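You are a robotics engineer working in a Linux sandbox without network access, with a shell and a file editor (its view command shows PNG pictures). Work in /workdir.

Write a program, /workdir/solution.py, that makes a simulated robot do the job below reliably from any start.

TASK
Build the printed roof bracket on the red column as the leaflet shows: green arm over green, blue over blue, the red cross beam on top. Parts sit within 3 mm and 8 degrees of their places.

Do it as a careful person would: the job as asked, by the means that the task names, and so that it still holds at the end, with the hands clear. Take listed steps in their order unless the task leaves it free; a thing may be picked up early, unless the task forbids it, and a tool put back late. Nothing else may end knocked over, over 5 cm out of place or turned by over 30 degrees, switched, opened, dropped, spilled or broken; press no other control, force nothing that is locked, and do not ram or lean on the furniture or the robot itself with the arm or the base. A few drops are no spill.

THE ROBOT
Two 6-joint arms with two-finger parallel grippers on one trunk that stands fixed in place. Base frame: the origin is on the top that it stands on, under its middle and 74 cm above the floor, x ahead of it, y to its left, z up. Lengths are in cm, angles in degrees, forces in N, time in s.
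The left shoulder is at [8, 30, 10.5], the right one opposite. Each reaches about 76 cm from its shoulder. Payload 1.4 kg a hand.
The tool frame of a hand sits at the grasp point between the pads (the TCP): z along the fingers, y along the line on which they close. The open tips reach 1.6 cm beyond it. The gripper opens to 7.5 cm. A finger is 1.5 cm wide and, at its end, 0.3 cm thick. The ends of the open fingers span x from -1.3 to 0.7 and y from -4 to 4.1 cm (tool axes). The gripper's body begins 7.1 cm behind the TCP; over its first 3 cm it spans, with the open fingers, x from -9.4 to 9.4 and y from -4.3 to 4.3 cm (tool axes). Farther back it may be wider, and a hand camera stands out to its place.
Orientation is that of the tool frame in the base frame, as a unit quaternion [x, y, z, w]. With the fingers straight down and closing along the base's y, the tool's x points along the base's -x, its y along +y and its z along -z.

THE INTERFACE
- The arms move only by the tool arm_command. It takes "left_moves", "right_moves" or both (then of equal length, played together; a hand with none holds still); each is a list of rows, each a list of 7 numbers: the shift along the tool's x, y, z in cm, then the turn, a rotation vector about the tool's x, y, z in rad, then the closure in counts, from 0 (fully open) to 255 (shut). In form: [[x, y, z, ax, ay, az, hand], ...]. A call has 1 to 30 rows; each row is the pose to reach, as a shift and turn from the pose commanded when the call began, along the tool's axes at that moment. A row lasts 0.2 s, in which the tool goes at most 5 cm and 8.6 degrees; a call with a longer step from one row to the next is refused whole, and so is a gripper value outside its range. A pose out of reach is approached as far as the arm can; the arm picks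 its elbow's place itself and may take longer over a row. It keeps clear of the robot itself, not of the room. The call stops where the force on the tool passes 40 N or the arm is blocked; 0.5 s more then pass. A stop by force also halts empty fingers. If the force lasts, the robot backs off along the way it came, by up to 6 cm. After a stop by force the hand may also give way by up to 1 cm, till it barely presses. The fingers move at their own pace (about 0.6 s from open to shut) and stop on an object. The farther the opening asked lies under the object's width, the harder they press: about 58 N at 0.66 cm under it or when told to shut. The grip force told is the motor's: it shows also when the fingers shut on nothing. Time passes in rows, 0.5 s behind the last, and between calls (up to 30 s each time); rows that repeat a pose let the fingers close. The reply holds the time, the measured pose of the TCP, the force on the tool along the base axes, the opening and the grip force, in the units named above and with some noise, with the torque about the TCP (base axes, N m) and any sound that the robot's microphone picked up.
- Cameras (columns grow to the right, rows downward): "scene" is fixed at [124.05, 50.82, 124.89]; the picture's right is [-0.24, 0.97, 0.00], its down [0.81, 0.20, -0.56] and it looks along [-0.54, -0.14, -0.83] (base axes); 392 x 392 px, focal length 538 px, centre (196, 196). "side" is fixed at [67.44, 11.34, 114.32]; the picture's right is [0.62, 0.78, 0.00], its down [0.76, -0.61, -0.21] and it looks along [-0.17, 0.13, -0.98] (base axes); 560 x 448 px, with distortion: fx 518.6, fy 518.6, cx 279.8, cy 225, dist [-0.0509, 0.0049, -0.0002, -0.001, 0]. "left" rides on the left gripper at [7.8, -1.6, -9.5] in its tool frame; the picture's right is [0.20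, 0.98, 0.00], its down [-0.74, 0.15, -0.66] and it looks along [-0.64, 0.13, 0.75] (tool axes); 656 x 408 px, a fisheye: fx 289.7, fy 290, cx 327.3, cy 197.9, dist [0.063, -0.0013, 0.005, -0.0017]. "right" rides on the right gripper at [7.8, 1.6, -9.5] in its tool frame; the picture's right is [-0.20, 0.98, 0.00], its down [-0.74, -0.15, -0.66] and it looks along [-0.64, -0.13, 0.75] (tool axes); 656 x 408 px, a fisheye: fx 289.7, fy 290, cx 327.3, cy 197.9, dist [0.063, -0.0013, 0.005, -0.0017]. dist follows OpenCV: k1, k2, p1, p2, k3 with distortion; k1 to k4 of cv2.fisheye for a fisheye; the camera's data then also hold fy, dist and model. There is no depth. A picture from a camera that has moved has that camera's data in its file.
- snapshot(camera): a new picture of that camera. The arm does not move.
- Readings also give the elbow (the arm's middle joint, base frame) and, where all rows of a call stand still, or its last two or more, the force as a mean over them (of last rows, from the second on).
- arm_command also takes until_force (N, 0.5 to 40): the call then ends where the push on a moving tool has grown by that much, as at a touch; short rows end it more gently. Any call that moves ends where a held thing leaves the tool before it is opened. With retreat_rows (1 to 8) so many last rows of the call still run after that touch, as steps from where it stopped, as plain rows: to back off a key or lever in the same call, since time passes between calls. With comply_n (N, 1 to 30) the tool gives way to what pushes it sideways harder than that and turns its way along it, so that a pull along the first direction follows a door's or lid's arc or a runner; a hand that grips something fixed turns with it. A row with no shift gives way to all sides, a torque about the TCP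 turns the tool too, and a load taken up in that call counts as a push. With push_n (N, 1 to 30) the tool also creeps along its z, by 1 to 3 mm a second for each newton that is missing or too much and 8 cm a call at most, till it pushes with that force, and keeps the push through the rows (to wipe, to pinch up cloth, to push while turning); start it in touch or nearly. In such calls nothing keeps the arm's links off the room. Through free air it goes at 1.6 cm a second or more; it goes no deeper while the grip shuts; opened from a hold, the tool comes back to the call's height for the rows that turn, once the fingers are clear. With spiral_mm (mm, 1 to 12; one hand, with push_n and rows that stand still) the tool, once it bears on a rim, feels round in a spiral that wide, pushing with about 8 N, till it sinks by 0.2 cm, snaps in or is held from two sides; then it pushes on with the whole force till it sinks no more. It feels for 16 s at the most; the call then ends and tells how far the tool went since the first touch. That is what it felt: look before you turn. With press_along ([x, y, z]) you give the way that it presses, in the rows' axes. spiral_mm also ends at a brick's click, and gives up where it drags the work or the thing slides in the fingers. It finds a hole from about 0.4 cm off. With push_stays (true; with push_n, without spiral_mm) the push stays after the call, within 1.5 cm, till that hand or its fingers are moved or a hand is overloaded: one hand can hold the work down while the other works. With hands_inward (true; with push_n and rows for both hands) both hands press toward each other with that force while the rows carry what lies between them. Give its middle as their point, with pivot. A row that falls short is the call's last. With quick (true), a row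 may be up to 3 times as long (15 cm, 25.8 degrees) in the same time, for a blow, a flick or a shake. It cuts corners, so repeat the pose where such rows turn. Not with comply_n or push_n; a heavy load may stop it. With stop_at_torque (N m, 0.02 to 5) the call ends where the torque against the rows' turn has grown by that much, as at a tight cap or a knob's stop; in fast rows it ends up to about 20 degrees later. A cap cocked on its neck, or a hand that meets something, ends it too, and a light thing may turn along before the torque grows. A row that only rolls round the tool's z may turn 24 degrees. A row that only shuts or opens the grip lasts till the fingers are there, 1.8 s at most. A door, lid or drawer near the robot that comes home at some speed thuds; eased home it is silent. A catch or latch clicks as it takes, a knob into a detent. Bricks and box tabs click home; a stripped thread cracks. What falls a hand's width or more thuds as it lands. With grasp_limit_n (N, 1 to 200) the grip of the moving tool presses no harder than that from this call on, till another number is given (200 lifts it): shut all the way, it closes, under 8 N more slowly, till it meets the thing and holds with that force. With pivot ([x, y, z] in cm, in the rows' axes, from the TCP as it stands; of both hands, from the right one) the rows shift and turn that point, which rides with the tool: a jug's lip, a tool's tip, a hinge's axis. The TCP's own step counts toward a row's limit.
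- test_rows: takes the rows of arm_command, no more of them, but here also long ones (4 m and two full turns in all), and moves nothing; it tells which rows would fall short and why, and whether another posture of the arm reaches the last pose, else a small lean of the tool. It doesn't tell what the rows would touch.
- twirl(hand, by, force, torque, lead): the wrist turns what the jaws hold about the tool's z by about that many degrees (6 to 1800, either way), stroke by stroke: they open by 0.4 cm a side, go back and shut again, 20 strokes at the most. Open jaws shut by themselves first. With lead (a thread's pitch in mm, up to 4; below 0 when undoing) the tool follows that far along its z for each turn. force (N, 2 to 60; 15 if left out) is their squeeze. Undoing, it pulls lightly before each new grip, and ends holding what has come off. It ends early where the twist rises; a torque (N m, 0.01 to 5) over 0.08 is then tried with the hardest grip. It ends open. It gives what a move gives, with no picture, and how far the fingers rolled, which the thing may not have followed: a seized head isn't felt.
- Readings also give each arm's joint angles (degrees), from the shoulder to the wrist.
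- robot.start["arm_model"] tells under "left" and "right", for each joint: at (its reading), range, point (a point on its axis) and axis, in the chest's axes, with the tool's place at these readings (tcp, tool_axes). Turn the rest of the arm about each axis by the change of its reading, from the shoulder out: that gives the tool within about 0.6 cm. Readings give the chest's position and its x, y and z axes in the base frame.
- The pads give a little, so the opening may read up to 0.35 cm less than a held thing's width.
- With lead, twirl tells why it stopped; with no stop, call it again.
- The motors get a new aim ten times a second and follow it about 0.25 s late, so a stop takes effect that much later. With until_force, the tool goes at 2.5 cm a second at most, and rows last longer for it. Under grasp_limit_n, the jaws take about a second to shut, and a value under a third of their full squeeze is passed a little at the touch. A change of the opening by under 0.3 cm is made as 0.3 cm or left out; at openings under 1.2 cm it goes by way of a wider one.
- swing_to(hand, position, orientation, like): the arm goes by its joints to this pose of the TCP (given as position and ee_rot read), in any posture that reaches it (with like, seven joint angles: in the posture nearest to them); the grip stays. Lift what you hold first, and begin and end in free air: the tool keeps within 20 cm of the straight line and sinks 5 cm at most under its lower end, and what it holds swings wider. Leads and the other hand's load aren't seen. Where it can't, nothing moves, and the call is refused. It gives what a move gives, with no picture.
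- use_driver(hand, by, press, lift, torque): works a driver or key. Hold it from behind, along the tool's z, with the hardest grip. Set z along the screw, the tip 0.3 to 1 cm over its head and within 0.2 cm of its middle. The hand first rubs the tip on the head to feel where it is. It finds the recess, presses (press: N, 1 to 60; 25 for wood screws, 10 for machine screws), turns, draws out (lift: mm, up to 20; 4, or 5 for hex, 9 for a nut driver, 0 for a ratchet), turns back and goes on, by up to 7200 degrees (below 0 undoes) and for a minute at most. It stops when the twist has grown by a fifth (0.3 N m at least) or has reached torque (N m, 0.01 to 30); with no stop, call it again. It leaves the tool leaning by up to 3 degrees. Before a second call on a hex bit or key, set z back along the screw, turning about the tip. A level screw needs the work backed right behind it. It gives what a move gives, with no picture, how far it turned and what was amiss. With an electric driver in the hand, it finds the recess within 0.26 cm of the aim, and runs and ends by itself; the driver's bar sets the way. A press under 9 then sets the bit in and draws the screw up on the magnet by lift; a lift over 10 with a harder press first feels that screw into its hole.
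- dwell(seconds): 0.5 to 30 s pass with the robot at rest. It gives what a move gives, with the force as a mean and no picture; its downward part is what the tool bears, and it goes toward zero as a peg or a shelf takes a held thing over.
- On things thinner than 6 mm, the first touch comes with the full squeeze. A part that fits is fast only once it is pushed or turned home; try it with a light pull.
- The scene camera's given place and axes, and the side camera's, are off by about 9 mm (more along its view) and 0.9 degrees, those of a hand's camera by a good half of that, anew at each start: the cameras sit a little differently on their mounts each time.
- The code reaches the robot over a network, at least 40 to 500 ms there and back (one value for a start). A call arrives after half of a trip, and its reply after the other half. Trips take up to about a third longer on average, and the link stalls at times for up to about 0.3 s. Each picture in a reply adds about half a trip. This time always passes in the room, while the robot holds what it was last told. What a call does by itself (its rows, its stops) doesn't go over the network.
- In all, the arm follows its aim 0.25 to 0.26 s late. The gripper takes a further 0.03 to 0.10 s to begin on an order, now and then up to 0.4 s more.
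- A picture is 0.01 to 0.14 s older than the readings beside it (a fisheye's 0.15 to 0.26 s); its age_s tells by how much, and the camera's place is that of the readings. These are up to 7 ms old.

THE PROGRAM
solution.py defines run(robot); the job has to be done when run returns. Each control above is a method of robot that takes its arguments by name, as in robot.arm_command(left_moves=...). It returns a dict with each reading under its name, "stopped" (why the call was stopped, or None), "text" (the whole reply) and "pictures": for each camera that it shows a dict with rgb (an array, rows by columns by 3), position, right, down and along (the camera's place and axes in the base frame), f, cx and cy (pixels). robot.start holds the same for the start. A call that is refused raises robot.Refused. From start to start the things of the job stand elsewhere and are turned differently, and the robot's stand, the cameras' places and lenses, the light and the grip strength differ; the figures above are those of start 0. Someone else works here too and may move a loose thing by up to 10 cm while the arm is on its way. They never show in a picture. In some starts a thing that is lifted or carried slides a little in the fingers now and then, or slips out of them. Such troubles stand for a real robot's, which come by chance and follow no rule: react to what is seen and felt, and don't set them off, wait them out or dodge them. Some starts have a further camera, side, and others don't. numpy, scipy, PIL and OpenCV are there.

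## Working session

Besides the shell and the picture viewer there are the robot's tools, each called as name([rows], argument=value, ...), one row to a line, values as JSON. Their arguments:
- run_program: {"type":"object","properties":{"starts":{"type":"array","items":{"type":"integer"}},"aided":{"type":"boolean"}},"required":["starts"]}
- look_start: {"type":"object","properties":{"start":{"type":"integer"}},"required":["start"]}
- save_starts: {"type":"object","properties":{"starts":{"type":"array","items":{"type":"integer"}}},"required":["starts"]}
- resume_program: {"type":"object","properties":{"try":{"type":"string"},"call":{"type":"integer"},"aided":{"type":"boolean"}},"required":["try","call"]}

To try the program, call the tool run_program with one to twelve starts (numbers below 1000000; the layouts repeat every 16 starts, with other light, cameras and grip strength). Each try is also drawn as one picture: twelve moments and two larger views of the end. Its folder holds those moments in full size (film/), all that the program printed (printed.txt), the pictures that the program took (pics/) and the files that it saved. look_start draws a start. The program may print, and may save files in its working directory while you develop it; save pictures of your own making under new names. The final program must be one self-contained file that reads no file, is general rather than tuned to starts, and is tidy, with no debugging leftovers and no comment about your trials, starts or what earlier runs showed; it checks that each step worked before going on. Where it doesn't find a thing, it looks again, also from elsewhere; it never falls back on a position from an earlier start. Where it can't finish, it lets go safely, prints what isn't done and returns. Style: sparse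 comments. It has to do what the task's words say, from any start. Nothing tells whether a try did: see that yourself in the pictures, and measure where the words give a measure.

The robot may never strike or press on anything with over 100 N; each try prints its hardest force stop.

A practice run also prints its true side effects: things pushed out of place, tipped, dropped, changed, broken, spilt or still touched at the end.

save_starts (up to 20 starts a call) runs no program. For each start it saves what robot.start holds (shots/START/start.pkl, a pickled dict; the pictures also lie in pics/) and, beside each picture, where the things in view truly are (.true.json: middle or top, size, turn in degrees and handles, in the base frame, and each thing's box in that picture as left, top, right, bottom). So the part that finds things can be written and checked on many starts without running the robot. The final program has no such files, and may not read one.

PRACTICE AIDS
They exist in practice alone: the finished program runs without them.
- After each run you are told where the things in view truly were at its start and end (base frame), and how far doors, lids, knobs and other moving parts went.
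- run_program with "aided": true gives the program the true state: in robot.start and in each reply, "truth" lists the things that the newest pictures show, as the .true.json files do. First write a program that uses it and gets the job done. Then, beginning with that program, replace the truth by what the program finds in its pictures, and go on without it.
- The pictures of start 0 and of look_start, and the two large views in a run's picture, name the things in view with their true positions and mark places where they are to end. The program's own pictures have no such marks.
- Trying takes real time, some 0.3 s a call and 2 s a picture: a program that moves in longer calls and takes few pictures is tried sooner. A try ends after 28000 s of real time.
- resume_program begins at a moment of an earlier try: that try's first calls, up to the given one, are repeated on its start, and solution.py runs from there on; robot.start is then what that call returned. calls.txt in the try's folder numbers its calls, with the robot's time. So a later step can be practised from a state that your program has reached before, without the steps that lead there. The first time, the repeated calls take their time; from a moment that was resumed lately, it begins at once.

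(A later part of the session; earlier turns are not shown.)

```bash
cd /workdir && cat s/c_scene.py
```

```text
# ---------------------------------------------------------------- what the robot knows

# Errors of the arm and its camera, estimated together with the poses of the parts.
STAND, OFFSETS, SAG, GRIP, DRIFT, MOUNT, BLUR = (slice(*s) for s in
                                                 ((0, 3), (3, 8), (8, 13), (13, 16), (16, 22), (22, 28), (28, 29)))
DOUBT = np.r_[1., np.array([1.5, 1.5, 2, 2, 3, 3, 3, 1, 1, 1, .7, .5]) * DEG, .25, .15, .25,
              [.1] * 3, [.15 * DEG] * 3, .35, .35, .7, [.35 * DEG] * 3, .2]
ERRORS = len(DOUBT)
Fit = namedtuple('Fit', 'errors poses cov expected matched bare')


def spread(T, shifts, turns):
    """The covariance of a pose whose doubts are given along the outer axes."""
    A = np.kron(np.eye(2), T[:3, :3].T)
    return A @ np.diag(np.r_[shifts, np.multiply(turns, DEG)] ** 2) @ A.T


def lying(T):
    return T, spread(T, (1.5, 1.5, .015), (.12, .12, 12))


def nearly(T, level):
    return T, spread(T, (.3, .3, .015), (.12, .12, 5)) if level else spread(T, (.2, .2, .2), (1.5, 1.5, 1.5))


def anyhow(T):
    return T, spread(T, (.5, .5, .5), (7, 7, 7))


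class Part:
    def __init__(self, kind, T):
        self.kind, self.T, self.shapes = kind, T, SHAPES[kind]
        self.place = None
        self.support = 0
        self.lead = 0

    def centre(self):
        return apply(self.T, self.shapes[0].centre[None])[0]

    def upright(self):
        return self.T[2, 2] > .99


def symmetries(kind):
    turns = QUARTER[::4 // FOLDS[kind]]
    return turns + [S @ shift(z=2) @ DOWN for S in turns] if kind == 'cross beam' else turns


def nearest_twin(kind, T, near):
    return max((T @ S for S in symmetries(kind)), key=lambda A: (A[:3, :3] * near[:3, :3]).sum())


def misfit(kind, T, goal):
    error = log(inv(goal) @ nearest_twin(kind, T, goal))
    return norm(error[:3]), norm(error[3:])


class Scene:
    """A Kalman filter over the arm's errors and the parts' poses, fed with outlines in the hand's pictures."""

    def __init__(self, hand, mount):
        self.hand, self.mount = hand, mount
        self.errors, self.cov = np.zeros(ERRORS), np.diag(DOUBT ** 2)
        self.parts, self.held = [], None
        self.leaflet, self.table = None, None
        self.dropped, self.last_seen = set(), {}
        self.last_q = None

    def stand(self, errors):
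        foot = shift(*FOOT[self.hand][:2])
        return foot @ exp(np.r_[0, 0, errors[STAND], 0]) @ inv(foot)

    def bend(self, q, errors):
        return np.concatenate([0 * q[..., :1], errors[OFFSETS] + errors[SAG] * gravity_load(self.hand, q)], -1)

    def links(self, q, errors=None):
        errors = self.errors if errors is None else errors
        frames = [self.stand(errors) @ T for T in links(self.hand, q + self.bend(q, errors))]
        return frames[:3] + [frames[3] @ shift(*errors[GRIP]) @ exp(errors[DRIFT])]

    def tool(self, q, errors=None):
        return self.links(q, errors)[3]

    def camera_mount(self, errors=None):
        return self.mount @ exp((self.errors if errors is None else errors)[MOUNT])

    def camera(self, q):
        return self.tool(q) @ self.camera_mount()

    def joints_for(self, T):
        """The readings at which the tool truly is at T, and how far they stay from the arm's limits."""
        errors = self.errors
        bent, excess = joints_for(self.hand, inv(self.stand(errors)) @ T @ inv(shift(*errors[GRIP]) @ exp(errors[DRIFT])))
        q = bent - self.bend(bent - self.bend(bent, errors), errors)
        slack = np.minimum(q - LOWEST, HIGHEST - q).min(-1)
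        return q, np.minimum(np.minimum(slack, q[..., 2] - STRAIGHT - 3 * DEG), np.where(excess < 0, np.inf, -1))

    def sensitivity(self, q, errors):
        back = inv(self.tool(q, errors))
        return np.array([log(back @ self.tool(q, errors + 1e-5 * e)) for e in np.eye(ERRORS)]).T / 1e-5

    def of_kind(self, kind):
        return [p for p in self.parts if p.kind == kind]

    def loose(self):
        return [p for p in self.parts if p.place is None and p.kind != 'base' and p is not self.held]

    def slot(self, part):
        first = ERRORS + 6 * self.parts.index(part)
        return slice(first, first + 6)

    def reset(self, part, T, cov):
        if part not in self.parts:
            self.parts.append(part)
            self.cov = np.pad(self.cov, (0, 6))
        s = self.slot(part)
        self.cov[s], self.cov[:, s] = 0, 0
        part.T, self.cov[s, s] = T, cov

    def loosen(self, part, shifts, turns):
        s = self.slot(part)
        self.cov[s, s] += spread(part.T, shifts, turns)

    def tie(self, part, anchor, relative, shifts, turns):
        """Takes in that the part sits on the anchor as it should, within the given play."""
        H = np.zeros((6, len(self.cov)))
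        H[:, self.slot(part)], H[:, self.slot(anchor)] = np.eye(6), -adjoint(inv(relative))
        gain = self.cov @ H.T @ inv(H @ self.cov @ H.T + spread(np.eye(4), shifts, turns))
        x = -gain @ log(inv(anchor.T @ relative) @ part.T)
        self.errors, self.cov = self.errors + x[:ERRORS], self.cov - gain @ H @ self.cov
        self.cov = (self.cov + self.cov.T) / 2
        for p in self.parts:
            p.T = p.T @ exp(x[self.slot(p)])

    def fixed(self, part):
        """Whether the part is in the hand or in the bracket, and so can't just have been moved away."""
        return part is self.held or part.place is not None or (
            part.kind == 'base' and any(p.place is not None for p in self.parts))

    def missing(self):
        return [kind for kind in SHAPES if len(self.of_kind(kind)) < COUNT[kind]]

    def surplus(self, kind):
        return len(self.of_kind(kind)) > COUNT[kind]

    def forget(self, part, hint=True):
        if hint:
            self.last_seen[part.kind] = part.T[:3, 3]
        self.cov = np.delete(np.delete(self.cov, self.slot(part), 0), self.slot(part), 1)
        self.parts.remove(part)
        if part is self.held:
            self.held = None

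    def take(self, part, q):
        """The fingers centre the part and square it up."""
        T = inv(self.tool(q)) @ part.T
        axis = T[:3, np.abs(T[1, :3]).argmax()]
        skew = np.cross(axis * np.sign(axis[1]), (0, 1, 0))
        T = exp(np.r_[0, 0, 0, skew]) @ T
        peg = np.sign(inv(T)[0, 3]) * (part.shapes[0].high[0] - PEG_INSET)
        T[1, 3] -= T[1] @ ((peg, 0, 1.2, 1) if 'arm' in part.kind else (0, 0, 0, 1))
        more = 1 + 10 * norm(skew)
        self.reset(part, T, spread(T, (.1 * more, .03 * more, .1 * more), (.6 + 40 * abs(skew[0]), 1.5 * more, .6)))
        self.held, part.place = part, None

    def wander(self, q):
        """The arm's remaining error is much the same in like postures, and new in others."""
        keep = 0. if self.last_q is None else np.exp(-norm(q - self.last_q) / (40 * DEG))
        self.errors[DRIFT] *= keep
        self.cov[DRIFT] *= keep
        self.cov[:, DRIFT] *= keep
        self.cov[DRIFT, DRIFT] += np.diag((1.03 - keep ** 2) * DOUBT[DRIFT] ** 2)
        self.last_q = q

    def bodies(self, q, gap, errors=None, poses=None):
        """All that the camera may see, in its frame."""
        from_tool = inv(self.camera_mount(errors))
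        from_table = from_tool @ inv(self.tool(q, errors))
        bodies = [Body(shape, (from_tool if p is self.held else from_table) @ (poses[p] if poses else p.T), p)
                  for p in self.parts for shape in p.shapes]
        bodies += hand_bodies(from_tool, gap)
        return bodies if self.leaflet is None else bodies + [Body(LEAFLET, from_table @ self.leaflet, None)]

    def fit(self, view, q, gap, fresh, skip, earlier=None):
        """Fits the picture. Parts in `fresh` start anew from a pose and covariance, which ride along with the camera."""
        errors = earlier.errors if earlier else self.errors
        tool, sensitivity = self.tool(q, errors), self.sensitivity(q, errors)
        doubt, means, ride = self.cov.copy(), {p: p.T for p in self.parts}, np.eye(len(self.cov))
        x = np.r_[errors - self.errors, np.zeros(6 * len(self.parts))]
        for part, (T, own) in fresh.items():
            s = self.slot(part)
            if part is not self.held:
                ride[s, :ERRORS] = spread(T, (1, 1, 0), (0, 0, 1 / DEG)) @ adjoint(inv(T) @ tool) @ sensitivity
            doubt[s], doubt[:, s], x[s] = 0, 0, ride[s] @ x
            means[part], doubt[s, s] = T @ inv(exp(x[s])), own
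        cov = ride @ doubt @ ride.T
        if earlier:
            doubt[:ERRORS], doubt[:, :ERRORS] = 0, 0
            doubt[:ERRORS, :ERRORS] = earlier.cov[:ERRORS, :ERRORS] + cov[:ERRORS, :ERRORS] / 25
            for part in set(earlier.poses).intersection(self.parts).difference(fresh):
                x[self.slot(part)] = log(inv(means[part]) @ earlier.poses[part])
        prior, arm = inv(cov), np.zeros((6, len(x)))
        arm[:, :ERRORS] = adjoint(inv(self.camera_mount())) @ sensitivity
        needed, widest = {}, np.inf
        for limit in (40, 20, 10, 5, 2.5, 2, 1.5):
            if limit > 2 * widest:
                continue
            errors = self.errors + x[:ERRORS]
            poses = {p: means[p] @ exp(x[self.slot(p)]) for p in self.parts}
            bodies = self.bodies(q, gap, errors, poses)
            which = [i for i, b in enumerate(bodies) if b.part is not None and b.part not in skip]
            edges, colours = view.outline(bodies, which) if which else (None, [])
            if not len(colours):
                return Fit(errors, poses, cov, {}, {}, {})
            P = edges.rays * edges.depths[:, None]
            pull = edges.normals * (view.f / edges.depths)[:, None]
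            J, reach, weight = np.zeros((len(P), len(x))), np.zeros(len(P)), np.zeros(len(P))
            for i in np.unique(edges.body):
                part, mine = bodies[i].part, edges.body == i
                moves = np.zeros_like(arm) if part == 'finger' or part is self.held else -arm
                moves[:, MOUNT] -= np.eye(6)
                if part != 'finger':
                    moves[:, self.slot(part)] = adjoint(bodies[i].T)
                rows = np.c_[pull[mine], np.cross(P[mine], pull[mine])]
                J[mine] = rows @ moves
                if i not in needed:
                    variance = ((rows @ (moves @ doubt @ moves.T)) * rows).sum(1).max()
                    needed[i] = np.clip(3 * np.sqrt(variance), 2.5, 14 if part in fresh and part is not self.held else 40)
                reach[mine] = min(limit, needed[i])
                weight[mine] = min(1, 40 / mine.sum())
            widest = max(needed.values())
            J[:, BLUR] = 1
            if reach.max() > 4:
                offset, found = view.rough_border(edges, colours, reach)
            else:
                offset, found = view.fine_border(edges, colours, reach.max())
            miss = errors[BLUR] - offset - J @ x
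            for _ in range(5):
                trust = found * weight / (1 + ((miss + J @ x) / np.maximum(.5, .3 * reach)) ** 2) / (reach / 3) ** 2
                trust[1:] *= .4 * ~found[0]
                information = prior + J.T @ (J * trust.sum(0)[:, None])
                x = -np.linalg.solve(information, J.T @ (trust * miss).sum(0))
        good = (found & (np.abs(miss + J @ x) < 1)).any(0)
        wood = view.across(view.labels, edges, -np.maximum(3, .6 * view.f / edges.depths)[:, None])[:, 0] == WOOD
        owners = [bodies[i].part for i in edges.body]
        counts = [{p: int(sum(f for o, f in zip(owners, flags) if o is p)) for p in set(owners)}
                  for flags in (np.ones(len(P)), good, wood)]
        return Fit(self.errors + x[:ERRORS], {p: means[p] @ exp(x[self.slot(p)]) for p in self.parts},
                   inv(information), *counts)

    def observe(self, view, q, gap, fresh=None, fingers=False, search=True):
        """Takes in a picture; returns for each part the share and number of its edge samples that fit."""
        self.wander(q)
        fresh, skip = dict(fresh or {}), set() if fingers else {'finger'}
        fit = self.fit(view, q, gap, fresh, skip)
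        fit = self.follow_strays(view, q, gap, fit, fresh, skip)
        for _ in range(2 if search else 0):
            new = self.find_new(view, q, gap, fit, skip)
            if not new:
                break
            fresh.update({p: lying(p.T) for p in new})
            fit = self.fit(view, q, gap, fresh, skip, fit)
            fit = self.weigh_rivals(view, q, gap, fit, fresh, skip, new)
            wrong = [p for p in new if share(fit, p) < .55 or fit.expected.get(p, 0) < 15]
            fresh.update({p: lying(fit.poses[p]) for p in new})
            outdated = [p for p in self.parts if p not in new and not self.fixed(p) and any(
                n.kind == p.kind and (distance(fit.poses[n], fit.poses[p]) < 2 or (COUNT[p.kind] == 1 and p in skip))
                for n in new if n not in wrong)]
            for part in wrong + outdated:
                self.forget(part, hint=False)
                fresh.pop(part, None)
            fit = self.fit(view, q, gap, fresh, skip, fit)
            if len(wrong) == len(new):
                break
        fit = self.weigh_rivals(view, q, gap, fit, fresh, skip, [p for p in self.parts if p.support])
        self.errors, self.cov = fit.errors, fit.cov
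        for part in self.parts:
            part.T = fit.poses[part]
            part.support += fit.matched.get(part, 0)
        return {p: (0. if p in skip else share(fit, p), fit.expected.get(p, 99 * (p in skip))) for p in self.parts}

    def follow_strays(self, view, q, gap, fit, fresh, skip):
        """Parts that don't fit may have shifted a little; else they are left out, or are gone."""
        distinct = [self.held] + [p for p in self.loose() if p.kind != 'block' and fit.expected.get(p, 0) >= 40]
        strays = [p for p in self.parts if fit.expected.get(p, 0) >= 15 and share(fit, p) < (.72 if p in distinct else .45)]
        if all(p.place is None for p in strays):
            strays = [p for p in strays if p.kind != 'base' or not self.fixed(p)]
        if not strays:
            return fit
        trial = {p: self.slid(p.T) if p is self.held else lying(p.T) if p.upright() and p.T[2, 3] < .3 else anyhow(p.T)
                 for p in strays}
        other = self.fit(view, q, gap, {**fresh, **trial}, skip, fit)
        for part in strays:
            gone = fit.bare[part] > (.12 if part in distinct else .65) * fit.expected[part]
            if share(other, part) > np.clip(share(fit, part) + .25, .6, .88) and other.expected[part] >= 25:
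                fresh[part] = other.poses[part], trial[part][1]
            elif not self.fixed(part) and (gone or self.surplus(part.kind)):
                self.forget(part)
                fresh.pop(part, None)
            elif share(fit, part) < .33:
                skip.add(part)
        return self.fit(view, q, gap, fresh, skip, fit)

    @staticmethod
    def slid(T):
        return T, spread(T, (.6, .06, .6), (2, 10, 2))

    def find_new(self, view, q, gap, fit, skip):
        camera = self.tool(q, fit.errors) @ self.camera_mount(fit.errors)
        foot = FOOT[self.hand][:2]
        bodies = [b for b in self.bodies(q, gap, fit.errors, fit.poses)
                  if b.part not in skip or b.part == 'finger' or self.fixed(b.part)]

        def in_reach(p):
            return norm(p[:2] - foot) < 86 and p[0] > -12

        top = TopView(view, camera, bodies, camera[:2, 3], min(70, 3 * camera[2, 3] + 10))
        new = [Part(kind, T) for kind, T in top.find(in_reach)
               if kind not in self.dropped and sum(map(self.fixed, self.of_kind(kind))) < COUNT[kind]]
        for part in new:
            self.reset(part, *lying(part.T))
        return new

    def weigh_rivals(self, view, q, gap, fit, fresh, skip, parts):
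        """A block looks much the same after a quarter turn; each picture votes on which turn it has."""
        blocks = [p for p in parts if p.kind == 'block' and fit.expected.get(p, 0) >= 15 and (p.lead < 60 or share(fit, p) < .8)]
        if not blocks:
            return fit
        trials = [{p: nearly(fit.poses[p] @ Q, p.upright() and not self.fixed(p)) for p in blocks} for Q in QUARTER[:2]]
        now, then = (self.fit(view, q, gap, {**fresh, **trial}, skip, fit) for trial in trials)
        for part in blocks:
            if max(share(now, part), share(then, part)) > .6:
                part.lead = min(80, part.lead + np.clip(merit(now, part) - merit(then, part), -30, 30))
        turned = [p for p in blocks if p.lead < 0]
        for part in turned:
            fresh[part], part.lead = (then.poses[part], trials[1][part][1]), -part.lead
        return self.fit(view, q, gap, fresh, skip, fit) if turned else fit

    def adopt(self, kind, poses, looks):
        """Takes in a part at that one of the poses whose outline suits the pictures best, if any does."""
        part, distinct, results = Part(kind, np.eye(4)), [], []
        for T in poses:
            if all(misfit(kind, T, other)[1] > 15 * DEG for other in distinct):
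                distinct.append(T)
        others = set(self.parts) | {'finger'}
        self.reset(part, *anyhow(part.T))
        for T in distinct[:8]:
            own, fits = spread(T, (.15, .15, .15), (5, 5, 5)), []
            for look in looks * 2:
                fits.append(self.fit(*look, {part: (T, own + spread(T, (.07, .07, .07), (1, 1, 1)))}, others))
                T, own = fits[-1].poses[part], fits[-1].cov[self.slot(part), self.slot(part)]
            fits = fits[len(looks):]
            results.append((sum(merit(f, part) for f in fits), np.mean([share(f, part) for f in fits]), T))
        _, fitting, T = max(results, key=lambda result: result[0], default=(0, 0, None))
        if fitting < .55:
            self.forget(part, hint=False)
            return False
        part.T = T = nearest_twin(kind, T, np.eye(4))
        self.reset(part, *(lying(levelled(T)) if part.upright() and T[2, 3] < .3 else anyhow(T)))
        for look in looks:
            self.observe(*look, search=False)
        return True


class Map:
    """The table top and the leaflet, from pictures taken all round."""
    CELL, HALF = .5, 170

    def __init__(self, scene, views):
        self.centre = FOOT[scene.hand][:2] + (15, 0)
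        self.views = [(view, inv(scene.camera(q))) for view, q in views]
        wood = self.votes(0, lambda v: np.where(v.labels == WOOD, 1., -.6 * np.isin(v.labels, (GREY, OTHER))))
        top = wood > .1
        for part in scene.parts:
            corners = self.cells(apply(part.T, part.shapes[0].corners))
            top |= grow(cv2.fillConvexPoly(np.zeros(top.shape, np.uint8), cv2.convexHull(corners), 1), 6)
        inner = ~grow(grow(~grow(top, 2), 2), 4)
        _, index, stats, _ = cv2.connectedComponentsWithStats(inner.astype(np.uint8))
        homes = [index[y, x] for p in scene.parts for x, y in self.cells(p.T[None, :3, 3]) if index[y, x]]
        self.room = cv2.distanceTransform(np.isin(index, homes).astype(np.uint8), cv2.DIST_L2, 5) * self.CELL

    def cells(self, points):
        return np.clip(np.round((points[..., :2] - self.centre) / self.CELL) + self.HALF, 0, 2 * self.HALF).astype(np.int32)

    def lookup(self, layer, points):
        cells = self.cells(points)
        return layer[cells[..., 1], cells[..., 0]]

    def votes(self, z, opinion):
        points, total, count = grid(self.centre, self.HALF, z, self.CELL), 0, 1
        for view, to_camera in self.views:
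            P = apply(to_camera, points)
            seen = (view.sample(view.valid, P) > 0) & (view.sample(view.labels, P) != DARK)
            total, count = total + seen * view.sample(opinion(view).astype(np.float32), P), count + seen
        return total / count

    def find_leaflet(self):
        def paper(view):
            return np.where(view.white, 1., -1.5 * (view.labels == WOOD))

        along = np.r_[-20.5, np.arange(-18, 19, 4), 20.5, -21.5, 21.5, -24, 24]
        weights = np.r_[2, np.ones(10), 2, -2, -2, -1, -1]
        rows = [(apply(LEAFLET_LEAN, box(along, [0], [s])), weights) for s in (.8, 7, 14, 21, 28)]
        rows += [(box(along[:12], [y], [0]), -np.ones(12)) for y in (-.6, -2)]
        layers = [self.votes(points[0, 2], paper) for points, _ in rows]
        top = (self.room > 0).astype(np.uint8)
        outline = cv2.fillConvexPoly(top, cv2.convexHull(cv2.findNonZero(top)), 1)
        best, score = shift(*self.centre), 0
        for span, step, sweep, angle in ((66, 2, 180, 6), (2.5, .5, 6, 1.5), (.6, .2, 1.5, .5)):
            moves, score = np.arange(-span, span + .01, step), -np.inf
            offsets = box(moves, moves, [0])[:, None]
            for T in best @ turn(Z, np.arange(-sweep, sweep + .01, angle) * DEG):
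                total = sum(self.lookup(layer, apply(T, points) + offsets) @ w for layer, (points, w) in zip(layers, rows))
                total *= self.lookup(outline, apply(T, box((-15, 15), (0, 14), [0])) + offsets).min(1)
                if total.max() > score:
                    score, best = total.max(), shift(*offsets[total.argmax(), 0]) @ T
        return best, score


class Lookout:
    """The fixed camera, which shows when a part has left its place."""

    def __init__(self, picture, parts):
        self.gain, self.to_camera, self.margin = white_balance(picture), inv(camera_pose(picture)), 3
        view, middle = View(picture, self.gain), shift(*np.mean([p.centre() for p in parts], 0))
        marks = [(cv2.distanceTransform((view.labels != shape.colour).astype(np.uint8), cv2.DIST_L2, 5),
                  apply(p.T, shape.points[::5])) for p in parts for shape in p.shapes]
        for step in (1.5, .6, .25, .1):
            x, y, yaw, depth = (np.indices((7,) * 4).reshape(4, -1) - 3) * step
            trials = shift(z=2 * depth) @ self.to_camera @ middle @ shift(x, y) @ turn(Z, yaw * DEG) @ inv(middle)
            misses = sum(np.minimum(view.sample(away, apply(trials, points), True), 4).mean(1) for away, points in marks)
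            self.to_camera = trials[misses.argmin()]

    def gone(self, picture, parts):
        """The parts in whose place the bare table shows. Each alarm makes it less touchy."""
        view = View(picture, self.gain)
        bare = (~grow(view.labels != WOOD, self.margin)).astype(np.uint8)
        gone = [p for p in parts if view.sample(bare, apply(self.to_camera @ p.T, p.shapes[0].points)).mean() > .15]
        self.margin += bool(gone)
        return gone


def share(fit, part):
    return fit.matched.get(part, 0) / max(1, fit.expected.get(part, 0))


def merit(fit, part):
    return 2 * fit.matched.get(part, 0) - fit.expected.get(part, 0)
```

```bash
cd /workdir && cat w/ed.py && cat w/gr1.py && cat w/variants.py | head -60 && cat w/replay.py && cat s/z_dev.py
```

```text
def sub(p,a,b):
    p='/workdir/'+p;s=open(p).read();assert s.count(a)==1,(p,a,s.count(a));open(p,'w').write(s.replace(a,b))
def between(p,a,b,new):
    p='/workdir/'+p;s=open(p).read();i=s.index(a);j=s.index(b,i+1) if b else len(s);open(p,'w').write(s[:i]+new+s[j:])
A,B,C,D,E,F,G,Z='s/a_geometry.py s/b_vision.py s/c_scene.py s/d_room.py s/e_arm.py s/f_hand.py s/g_job.py s/z_dev.py'.split()
from fake import *
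def ug(kind):
    half = int(SHAPES[kind][0].high[0])
    along=np.arange(1-half,half-.4,.5)
    return grasp_table(kind,[shift(x,0,z) for x in along for z in (1.25,1.55,1.85,2.15)])
for k in ('long blue arm','short blue arm'): GRASPS[k]=ug(k)
for s in map(int,sys.argv[1:]):
    b=make(s)
    for i in (2,8):
        kind=PLACES[i].kind;poses,merits=GRASPS[kind]
        solids=b.room.solids([p for p in b.scene.parts if p.kind!='base'])+standing(b.base().T,i)
        sc=b.suits(i,b.nominal(i),solids);r0=rate(b.room,kind,b.nominal(i),poses,solids)[0]
        pad=apply(poses,PAD_MIDDLE[None])[:,0];lean=np.arcsin(-poses[:,2,0])/DEG
        print(s,kind,'r %.0f'%b.remoteness(b.base()))
        for x in np.unique(pad[:,0].round(1)):
            m=np.flatnonzero((abs(pad[:,0]-x)<.01)&(sc>NEVER))
            if len(m):
                j=m[sc[m].argmax()];print('   x %4.1f n %2d best h %.2f lean %3.0f score %.2f = rate %.2f merit %.2f sight %.2f'%(-x,len(m),pad[j,2],lean[j],sc[j],r0[j],merits[j],sc[j]-r0[j]-merits[j]))
VAR={'none':[],
'shape':[("(2.4, 2.7), sides=16","(2.4, 2.8), sides=16"),("discs((2.19, 2.7)","discs((2.2, 2.8)"),("(2.19, 7.2)","(2.2, 7.2)"),("tiers((1.03, 0), (1.5, .83)","tiers((1., 0), (1.5, .82)"),("tiers((2.1, 0)","tiers((2.13, 0)")],
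'flat':[("(1.5, 1.5, .015), (.12, .12, 12)","(1.5, 1.5, .003), (.015, .015, 12)"),("(.3, .3, .015), (.12, .12, 5)","(.3, .3, .003), (.015, .015, 5)")],
'drift':[("[.1] * 3, [.15 * DEG] * 3","[.15] * 3, [.3 * DEG] * 3")],
}
VAR['knuckle']=[("PALM = Shape(OTHER, [box((-9.8, 1.2), (-6.8, 6.8), (-8, -3.7))], step=2)",
"PALM = Shape(OTHER, [box((-9.8, 1.2), (-6.8, 6.8), (-8, -6.6))], step=2)\nKNUCKLES = {side: Shape(OTHER, [box((-9.8, 1.2), (0, 5 * side), (-8, -3.7))], step=2) for side in (-1, 1)}"),
("        bodies.append(Body(PALM, from_tool, None))","        bodies += [Body(shape, from_tool @ shift(y=side * gap / 2), None) for side, shape in KNUCKLES.items()]\n        bodies.append(Body(PALM, from_tool, None))")]
# replay.py VARIANT runs... : re-runs the filter over logged pictures; believed-true relative to the base (mm)
import os;os.environ['OMP_NUM_THREADS']=os.environ['OPENBLAS_NUM_THREADS']='1'
import sys,glob,pickle,numpy as np
np.set_printoptions(precision=2,suppress=True,linewidth=190)
SRC=''.join(open(f).read() for f in sorted(glob.glob('/workdir/s/[a-y]_*.py')))
from variants import VAR
for v in sys.argv[1].split('+'):
    for a,b in VAR[v]:
        assert a in SRC,a
        SRC=SRC.replace(a,b)
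exec(SRC);cv2.setNumThreads(1)
NAME={'cap block':'cap','bearing block':'block','column base':'base'}
def picture(LOG,n,hand):
    p=dict(LOG[n-1][2]['pictures'][hand]);p['rgb']=cv2.imdecode(p['rgb'],1);return p
def rel(sc,q,p,tr,h):
    T=sc.tool(q)@p.T if p is sc.held else p.T;B=sc.of_kind('base')[0].T
    t=[x for x in tr if NAME.get(x['name'],x['name'])==p.kind];tb=[x for x in tr if x['name']=='column base']
    if not t or not tb: return
    tb=tb[0];yaw=tb['yaw']+90*round((heading(B)/DEG-tb['yaw'])/90);Bt=shift(*tb['centre'][:2])@turn(Z,yaw*DEG)
    c=apply(inv(B)@T,p.shapes[0].centre[None])[0]
    if norm(c[:2])>11: return
    t=min(t,key=lambda x:norm(apply(inv(Bt),np.array([x['centre']]))[0]-c));e=c-apply(inv(Bt),np.array([t['centre']]))[0]
    a=np.arctan2(*(Bt[:2,3]-FOOT[h][:2])[::-1])
    return [*(10*turn(Z,yaw*DEG-a)[:3,:3]@e),((heading(inv(B)@T)/DEG-t['yaw']+yaw)+45)%90-45]
held_rows,end_rows,tilt=[],[],[]
_f=Scene.follow_strays
def _fs(s,v,q,gap,fit,fresh,skip):
    before=[p for p in s.loose() if p.kind!='block' and fit.expected.get(p,0)>=40 and share(fit,p)<.72];r=_f(s,v,q,gap,fit,fresh,skip)
    if os.environ.get('S'):
        for p in before: print('  ',d[-11:],n,p.kind,'%.2f/%d bare %d'%(share(fit,p),fit.expected[p],fit.bare[p]),'GONE' if p not in s.parts else 'moved %.1f'%distance(r.poses[p],fit.poses[p]) if p in fresh else '')
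    return r
Scene.follow_strays=_fs
for d in sorted(sum([glob.glob('/workdir/runs/'+a.replace('/','_start')+'*') for a in sys.argv[2:]],[])):
  try:
    st,LOG,ST,leaf,h=pickle.load(open(d+'/log.pkl','rb'))
    g=white_balance(picture(LOG,ST[0][0],h));sc=Scene(h,inv(read_pose(st,h))@camera_pose(st['pictures'][h]))
    B=Builder.__new__(Builder);B.scene=sc;last=None
    def moves(a,b): return [(i,l) for i,l in enumerate(LOG[a:b],a) if l[0]=='arm_command' and isinstance(l[2],dict)]
    for k,(n,q,gap,err,parts) in enumerate(ST):
        v=View(picture(LOG,n,h),g)
        if k<11:
            sc.observe(v,q,gap,fingers=k<3)
            if k==10: sc.observe(View(st['pictures'][h],g),read_joints(st,h),st[h+'_finger_gap']);sc.leaflet=leaf
            continue
        n0,q0,gap0,_,parts0=ST[k-1];H=[p for p in parts if p[3]];placed=None;tr=LOG[n-1][2].get('truth') or []
        search=[p[0] for p in parts]!=[p[0] for p in parts0] or bool(sc.missing()) or any(distance(a[1],b[1])>1 and a[3]==b[3] for a,b in zip(parts,parts0))
        if H and not sc.held:
            i=[i for i,l in moves(n0,n) if 'grasp_limit_n' in l[1]][0];qq=read_joints(moves(0,i)[-1][1][2],h)
            sc.take(min(sc.of_kind(H[0][0]),key=lambda p:distance(p.T,sc.tool(qq))),qq)
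        elif sc.held and not H:
            p=sc.held;op=[l for i,l in moves(n0,n) if l[1][h+'_moves'][-1][6]<255]
            new={x[2] for x in parts}-{x[2] for x in parts0}
            T=sc.tool(read_joints(op[0][2],h))@p.T if op else None
            if T is None or (not new and T[2,3]>1): sc.forget(p)
            else:
                sc.held=None
                if new:
                    i=new.pop();sc.reset(p,shift(z=B.goal(i)[2,3]-T[2,3])@T,spread(T,(.2,.2,.2),(2,2,2)))
                    p.place,p.T=i,nearest_twin(p.kind,p.T,B.nominal(i))
                    for o in B.built().values(): sc.loosen(o,(.06,.06,.01),(.1,.1,.6))
                    sc.loosen(B.base(),(.02,.02,0),(0,0,.1));placed=p
                    if last: held_rows.append([i,*last])
                else: sc.reset(p,*lying(levelled(T)))
        if sc.held: sc.loosen(sc.held,(.04,.01,.04),(.2,.5,.2))
        if k==len(ST)-3:
            for o in B.built().values(): sc.loosen(o,(.15,.15,.15),(1.5,1.5,1.5))
        if not B.built() and sc.of_kind('base'):
            b=B.base();L=[p[1] for p in parts if p[0]=='base']
            if L and misfit('block',b.T,L[0])[1]>.7 or L and (b.T[:3,0]@L[0][:3,0])<0:
                S=inv(b.T)@nearest_twin('base',b.T,L[0]);A=np.eye(len(sc.cov));A[sc.slot(b),sc.slot(b)]=adjoint(inv(S));sc.cov=A@sc.cov@A.T;b.T=b.T@S
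        seen=sc.observe(v,q,gap,fingers=not sc.held and not placed and abs(gap-gap0)>.2,search=search and not sc.held)
        for kind in set(sc.missing()):
            for x in parts:
                if x[0]==kind and not x[3] and x[2] is None and all(distance(p.T,x[1])>1.5 for p in sc.of_kind(kind)) and len(sc.of_kind(kind))<COUNT[kind]:
                    sc.reset(Part(kind,x[1]),*(lying(levelled(x[1])) if x[1][2,2]>.99 else anyhow(x[1])))
        if placed: B.seat(placed)
        if sc.held and sc.of_kind('base'):
            last=rel(sc,q,sc.held,tr,h);p=sc.held;T=sc.tool(q)@p.T;i=LAST_PLACE[p.kind]
            if os.environ.get('I') and last and 'arm' in p.kind and distance(T,B.base().T@PLACES[i].pose)<PLACES[i].depth+.9:
                Bt=B.base().T;a=np.arctan2(*(Bt[:2,3]-FOOT[h][:2])[::-1]);e=turn(Z,a-heading(sc.tool(q)))[:3,:3]@last[:3]
                print('I',d[-11:].replace('_start','/'),n,''.join(w[0] for w in p.kind.split()[:2]).upper(),'%.1f'%(np.sign(apply(p.T,p.shapes[0].centre[None])[0,0])*abs(inv(p.T)[0,3])),'%.2f %d'%seen[p],'%.1f %.1f %.1f %.1f'%(*e,last[3]),flush=True)
    tr=sum([LOG[s[0]-1][2].get('truth') or [] for s in ST[-3:]],[])
    e=[[i,*r] for i,p in B.built().items() for r in [rel(sc,q,p,tr,h)] if r];end_rows+=e
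    b=B.base().T;a=np.arctan2(*(b[:2,3]-FOOT[h][:2])[::-1]);tilt.append([*(turn(Z,-a)[:3,:3]@b[:3,2])[:2]/DEG,10*b[2,3]])
    if os.environ.get('V'): print(d[-11:],np.mean([x[1:] for x in e if x[0]>6],0),np.array(tilt[-1]),flush=True)
  except Exception as ex: import traceback;print(d[-11:],'failed',n,repr(ex)[:80],traceback.extract_tb(ex.__traceback__)[0].lineno)
print('==',sys.argv[1],'tilt/z',np.mean(tilt,0),np.std(tilt,0))
for name,rows in (('held',held_rows),('end',end_rows)):
    R=np.array(rows);R=R[norm(R[:,1:4],axis=1)<6]
    print(name,' | '.join('%s %s±%s'%(nm,R[np.isin(R[:,0],ids),1:4].mean(0).round(1),R[np.isin(R[:,0],ids),1:4].std(0).round(1)) for nm,ids in (('short',(1,2)),('long',(7,8)),('up',(9,10,11,12)),('X',(13,)))))


# ---------------------------------------------------------------- DEV
import pickle, time, traceback
np.set_printoptions(precision=2, suppress=True, linewidth=190)
_LOG, _TXT, _T = [], open('dev.txt', 'w'), [0.]
def dev(*a):
    print('%4d %6.1f' % (len(_LOG), _T[0]), *a, file=_TXT, flush=True)
class _Rec:
    def __init__(s, robot):
        s.r, s.start, s.Refused = robot, robot.start, robot.Refused
    def __getattr__(s, name):
        def call(**kw):
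            try:
                r = getattr(s.r, name)(**kw)
            except s.r.Refused as e:
                _LOG.append((name, kw, e.args)); dev('REFUSED', name, e); raise
            _T[0] = r.get('time_s', _T[0])
            k = dict(r)
            if k.get('pictures'):
                k['pictures'] = {c: {**p, 'rgb': cv2.imencode('.png', p['rgb'])[1]} for c, p in k['pictures'].items()}
            _LOG.append((name, kw, k))
            if r.get('stopped') or r.get('sound') or r.get('sounds'): dev('STOPPED', r.get('stopped'), r.get('sound'), r.get('sounds'))
            return r
        return call
def _wrap(cls, name, before=None, after=None):
    f = getattr(cls, name)
    def g(self, *a, **k):
        if before: before(self, *a, **k)
        r = f(self, *a, **k)
        if after: after(self, r, *a, **k)
        return r
    setattr(cls, name, g)
def _mm(e): return '[%s]' % ' '.join('%.1f' % x for x in e / np.array([.1, .1, .1, DEG, DEG, DEG]))
def _short(k): return 'P' if k == 'base' else ''.join(w[0] for w in k.split()[:2]).upper()
_STATES = []
def _looked(s, r, **k):
    sc = s.scene
    _STATES.append((len(_LOG), s.arm.q, s.arm.gap, sc.errors.copy(), [(p.kind, p.T, p.place, p is sc.held) for p in sc.parts]))
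    odd = ['%s%s:%.2f/%d' % (_short(p.kind), '' if p.place is None else p.place, *v) for p, v in s.seen.items() if v[1] >= 15 and v[0] < .7]
    h = sc.held
    dev('  look n=%d' % len(sc.parts), 'held %.2f/%d %s' % (*s.seen[h], _mm(log(h.T @ inv(getattr(s, '_held0', h.T))))) if h else '', *odd)
def _fault(s, p):
    n = s.nominal(p.place)
    return _mm(log(inv(n) @ nearest_twin(p.kind, p.T, n)))
def _filled(s, r, i):
    if i in s.built():
        p = s.built()[i]
        dev('PLACED', i, p.kind, _fault(s, p), 'goal', _mm(log(inv(s.nominal(i)) @ s.goal(i))), s.seen.get(p))
def _picked(s, r, part, *a):
    s._held0 = part.T; dev('  gap', s.arm.gap)
_wrap(Handler, 'look', after=_looked)
_wrap(Handler, 'pick', lambda s, p, g, *a: dev('PICK', *a, p.kind, p.T[:3, 3], 'grasp', g[:3, 3], 'lean %.0f' % (np.arcsin(-(p.T @ g)[2, 0]) / DEG), s.scene.joints_for(p.T @ g)[0] // DEG), _picked)
_wrap(Handler, 'bring', lambda s, goal, *a, **k: dev('PUT', goal()[:3, 3], 'tilt %.0f' % (np.arccos(min(1, goal()[2, 2])) / DEG)))
_wrap(Handler, 'glide', after=lambda s, r, T, *a, **k: dev('    glide', _mm(np.r_[(s.tool() - T)[:3, 3], log(s.tool() @ inv(T))[3:]])))
_wrap(Handler, 'home_in', after=lambda s, r, T, *a: dev('    home %.2f' % (10 * r), _mm(np.r_[(s.tool() - T)[:3, 3], log(s.tool() @ inv(T))[3:]])))
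_wrap(Arm, 'travel', after=lambda s, r, legs: dev('    travel', len(legs), 'free %.1f' % min(f.min() for q, f in legs), (s.q - s.wanted) / DEG))
_wrap(Handler, 'tipped', after=lambda s, r: dev('    tipped %.2f' % r))
_wrap(Handler, 'wiggle', after=lambda s, r, f: dev('WIGGLE', s.scene.held.kind, _mm(np.r_[(s.tool() @ s.scene.held.T - f)[:3, 3], 0, 0, 0])))
_wrap(Handler, 'drag', lambda s, p, c, pull: dev('DRAG', p.kind, p.T[:3, 3], 'r %.1f' % norm(p.T[:2, 3] - FOOT[s.arm.hand][:2]), pull, s.scene.joints_for(c)[0] // DEG, 'yaw %.0f' % ((heading(p.T) - np.arctan2(pull[1], pull[0])) / DEG % 180)))
_wrap(Handler, 'sweep', lambda s, p, g, T, E, st: dev('SWEEP', 'arc %.0f slope %.0f' % (heading(inv(T) @ E) / DEG, np.arccos(min(1, T[2, 2])) / DEG), p.kind, p.T[:3, 3], 'r %.1f' % norm(p.T[:2, 3] - FOOT[s.arm.hand][:2]), st, s.scene.joints_for(T @ g)[0] // DEG), lambda s, r, p, *a: dev('SWEPT', p in s.scene.parts, s.seen.get(p), p.T[:3, 3], 'r %.1f' % norm(p.T[:2, 3] - FOOT[s.arm.hand][:2])))
_wrap(Scene, 'adopt', after=lambda s, r, kind, *a: dev('ADOPT', r, kind, s.parts[-1].centre(), 'up', s.parts[-1].T[2, :3]))
_wrap(Handler, 'expect', after=lambda s, r, p, T: dev('EXPECT', p.kind, p in s.scene.parts, s.seen.get(p), p.centre() - T[:3, 3]))
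_wrap(Lookout, 'gone', after=lambda s, r, *a: r and dev('GONE', *[(p.kind, p.centre()) for p in r]))
_wrap(Scene, 'weigh_rivals', after=lambda s, r, v, q, g, fit, *a: [dev('FLIP', p.T[:3, 3], p.place, p.lead) for p in s.parts if misfit(p.kind, r.poses[p], fit.poses[p])[1] > 1 and len(_LOG) > 31])
_wrap(Builder, 'search', lambda s: dev('SEARCH', s.scene.missing()))
_wrap(Builder, 'audit', after=lambda s, r: dev('AUDIT', *['%d%s' % (p.place, _fault(s, p)) for p in s.faults()]))
_wrap(Builder, 'fill', after=_filled)
_wrap(Builder, '__init__', after=lambda s, r, *a: globals().update(_B=s))
_wrap(Setback, '__init__', lambda s, *a: dev('SETBACK', *a))
_run = run
def run(robot):
    t = time.process_time(), time.time()
    try:
        _run(_Rec(robot))
    except BaseException:
        dev(traceback.format_exc()); print(traceback.format_exc()[-400:])
    finally:
        print('calls', len(_LOG), 'looks', len(_STATES), 'sim %.0f cpu %.0f real %.0f' % (_T[0], time.process_time() - t[0], time.time() - t[1]))
        pickle.dump((robot.start, _LOG, _STATES, _B.scene.leaflet, _B.arm.hand), open('log.pkl', 'wb'))
        if _B.scene.of_kind('base'):
            for i, p in sorted(_B.built().items()): dev('END', i, p.kind, _fault(_B, p))
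```

```bash
cd /workdir/w && cat cmpi.py && python cmpi.py r_2.txt r_2.txt | head -60; cat fake.py; cat fakeall.sh; grep -n "def hand_bodies" -A8 ../s/b_vision.py
```

```text
import sys,numpy as np
np.set_printoptions(precision=2,suppress=True)
D=[{tuple(l.split()[1:4]):np.array(l.split()[4:],float) for l in open(f) if l.startswith('I')} for f in sys.argv[1:]]
keys=[k for k in D[0] if all(k in d for d in D) and not (k[0]=='026/59' and int(k[1])>450)]
for kind in ('SG','SB','LG','LB'):
  for sg in (-1,1):
    ks=[k for k in keys if k[2]==kind and D[0][k][0]*sg>0]
    if ks: print(kind,sg,len(ks),*['| share %.2f n %.0f mean %s rms %s'%(*np.mean([d[k][1:3] for k in ks],0),np.mean([d[k][3:6] for k in ks],0),np.sqrt(np.mean([d[k][3:]**2 for k in ks],0))) for d in D])
for k in keys:
    if max(np.linalg.norm(d[k][3:6]) for d in D)>2.4: print(*k,*[d[k] for d in D])
SG -1 16 | share 0.97 n 39 mean [-0.38 -0.16  0.19] rms [0.76 0.48 0.43 0.49] | share 0.97 n 39 mean [-0.38 -0.16  0.19] rms [0.76 0.48 0.43 0.49]
SG 1 3 | share 1.00 n 118 mean [ 0.1 -0.5  0.6] rms [0.68 0.54 0.73 0.28] | share 1.00 n 118 mean [ 0.1 -0.5  0.6] rms [0.68 0.54 0.73 0.28]
SB -1 15 | share 0.98 n 38 mean [ 0.15 -0.31  0.38] rms [0.56 0.48 0.49 0.36] | share 0.98 n 38 mean [ 0.15 -0.31  0.38] rms [0.56 0.48 0.49 0.36]
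SB 1 11 | share 0.95 n 111 mean [ 0.62 -0.39  0.16] rms [1.28 0.47 0.56 0.66] | share 0.95 n 111 mean [ 0.62 -0.39  0.16] rms [1.28 0.47 0.56 0.66]
LG -1 11 | share 0.97 n 113 mean [-0.35 -0.12  0.41] rms [1.48 0.6  0.51 0.37] | share 0.97 n 113 mean [-0.35 -0.12  0.41] rms [1.48 0.6  0.51 0.37]
LG 1 7 | share 0.99 n 100 mean [0.43 0.01 0.37] rms [0.74 0.16 0.59 0.39] | share 0.99 n 100 mean [0.43 0.01 0.37] rms [0.74 0.16 0.59 0.39]
LB -1 18 | share 0.93 n 36 mean [-0.34 -0.27  0.36] rms [0.75 0.54 0.69 0.4 ] | share 0.93 n 36 mean [-0.34 -0.27  0.36] rms [0.75 0.54 0.69 0.4 ]
LB 1 5 | share 0.95 n 112 mean [-0.02  0.18  2.12] rms [0.43 0.58 3.19 0.73] | share 0.95 n 112 mean [-0.02  0.18  2.12] rms [0.43 0.58 3.19 0.73]
025/44 452 LG [-2.6   0.89 90.   -4.6  -0.1  -0.1  -0.  ] [-2.6   0.89 90.   -4.6  -0.1  -0.1  -0.  ]
025/44 490 LB [  9.     0.99 102.     0.2    1.     5.5    1.3 ] [  9.     0.99 102.     0.2    1.     5.5    1.3 ]
025/44 510 LB [  9.1   1.  111.   -0.3   0.5   4.5   0.7] [  9.1   1.  111.   -0.3   0.5   4.5   0.7]
026/57 334 SB [  4.5    0.94 110.     2.4   -0.6   -0.8    1.  ] [  4.5    0.94 110.     2.4   -0.6   -0.8    1.  ]
026/57 355 SB [  4.5    0.92 107.     3.2   -0.6   -0.7    1.2 ] [  4.5    0.92 107.     3.2   -0.6   -0.7    1.2 ]
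# kinematic stand-in (no pictures): checks planning and job logic on the true layouts
from p1 import *
class Fake:
    class Refused(Exception): pass
    def __init__(s,st): s.start=st;s.n=0;s.rows=0
def make(s):
    sc,room,base=true_scene(s);st=pickle.load(open(f'/workdir/shots/{s}/start.pkl','rb'))
    b=Builder.__new__(Builder);b.scene,b.room,b.handled,b.seen=sc,room,Counter(),{};b.gain=None;b.jams=Counter();b.view=View(st['pictures'][sc.hand],np.ones(3,np.float32));b.setbacks=Counter();b.lane=None;b.regrip=b.doubtful=False;b.tipped=lambda:0;b.left_as_is=set();b.site=None;b.lookout=namedtuple('L','gone')(lambda *a:[])
    class A(Arm):
        def play(a,aims,**k):
            a.robot.n+=1;a.robot.rows+=len(aims)
            T=links(a.hand,np.vstack([a.aim,aims]))[3];d=log(inv(T[:-1])@T[1:])
            assert norm(d[:,:3],axis=1).max()<4.9 and norm(d[:,3:],axis=1).max()<8.5*DEG,d
            a.aim=a.q=np.array(aims[-1]);a.gap=7.5*(1-a.closure/255) if a.closure<255 else a.width
        def snapshot(a,*k): pass
        def get_in_step(a): a.in_step=True
    b.arm=A(Fake(st),sc.hand);b.arm.width=0;b.arm.q=b.arm.aim=b.arm.wanted=tower(0,0)
    m=Map.__new__(Map);m.centre=FOOT[sc.hand][:2]+(15,0);P=grid(m.centre,m.HALF,0,m.CELL)
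    sg=1 if sc.hand=='left' else -1;n=np.array([1,-sg,0])/2**.5
    edge=max(apply(p.T,p.shapes[0].corners).dot(n).max() for p in sc.parts)+3
    m.room=np.clip(edge-2-P@n,0,None);sc.table=m
    b.survey=lambda:None
    def look(**k): b.seen={p:(1,99) for p in sc.parts}
    b.look=look;pick=b.pick
    def pk(p,g,*a): b.arm.width=span(p.kind,g)-.1;b.trace.append(sol_short(p.kind)+('~' if a and a[0]>.81 else '*' if a else ''));pick(p,g,*a)
    drag=b.drag
    def dg(p,c,pull): b.arm.width=0;b.trace.append('d%s%.0f-%.0f@%.0f/%.0f'%(sol_short(p.kind),norm(p.T[:2,3]-FOOT[sc.hand][:2]),norm(pull),np.degrees(np.arccos(np.clip(unit(pull[:2])@unit(FOOT[sc.hand][:2]-p.T[:2,3]),-1,1))),np.degrees(np.arccos(-c[2,2]))));drag(p,c,pull)
    b.drag=dg;sweep=b.sweep
    def sw(p,g,T,E,st): r=norm(p.T[:2,3]-FOOT[sc.hand][:2]);sweep(p,g,T,E,st);b.trace.append(('SW' if abs(heading(inv(T)@E))<.01 else 'ARC')+('^' if T[2,2]<.995 else '')+'%.0f>%.0f/%.0f'%(r,norm(p.T[:2,3]-FOOT[sc.hand][:2]),norm(st)))
    b.sweep=sw
    b.pick=pk;b.trace=[]
    return b
def sol_short(k): return ''.join(w[0] for w in k.split()[:2]).upper()
if __name__=='__main__':
  for s in map(int,sys.argv[1:]):
    t=time.time();b=make(s)
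    try: b.build();b.withdraw()
    except (Stuck,Setback) as e: print('STUCK',e)
    print(s,' '.join(b.trace),'calls',b.arm.robot.n,'rows',b.arm.robot.rows,'t%.0f'%(time.time()-t),flush=True)
export OMP_NUM_THREADS=1 OPENBLAS_NUM_THREADS=1
(python fake.py 0 1 2 3 4 5 6 7 > f0.txt 2>&1 & sleep 3; python fake.py 8 9 10 11 12 13 14 15 > f1.txt 2>&1; wait); cat f0.txt f1.txt | uniq -c | cut -c5-200
151:def hand_bodies(T, gap):
152-    return [Body(shapes[side], T @ shift(y=side * gap / 2), name) for side in (-1, 1)
153-            for shapes, name in ((FINGERS, 'finger'), (KNUCKLES, None))] + [Body(PALM, T, None)]
154-
155-
156-def trace(bodies, rays):
157-    depth, hit = np.full(len(rays), np.inf), np.full(len(rays), -1)
158-    for i, body in enumerate(bodies):
159-        d = body.shape.cast(inv(body.T)[:3, 3], rays @ body.T[:3, :3])
```

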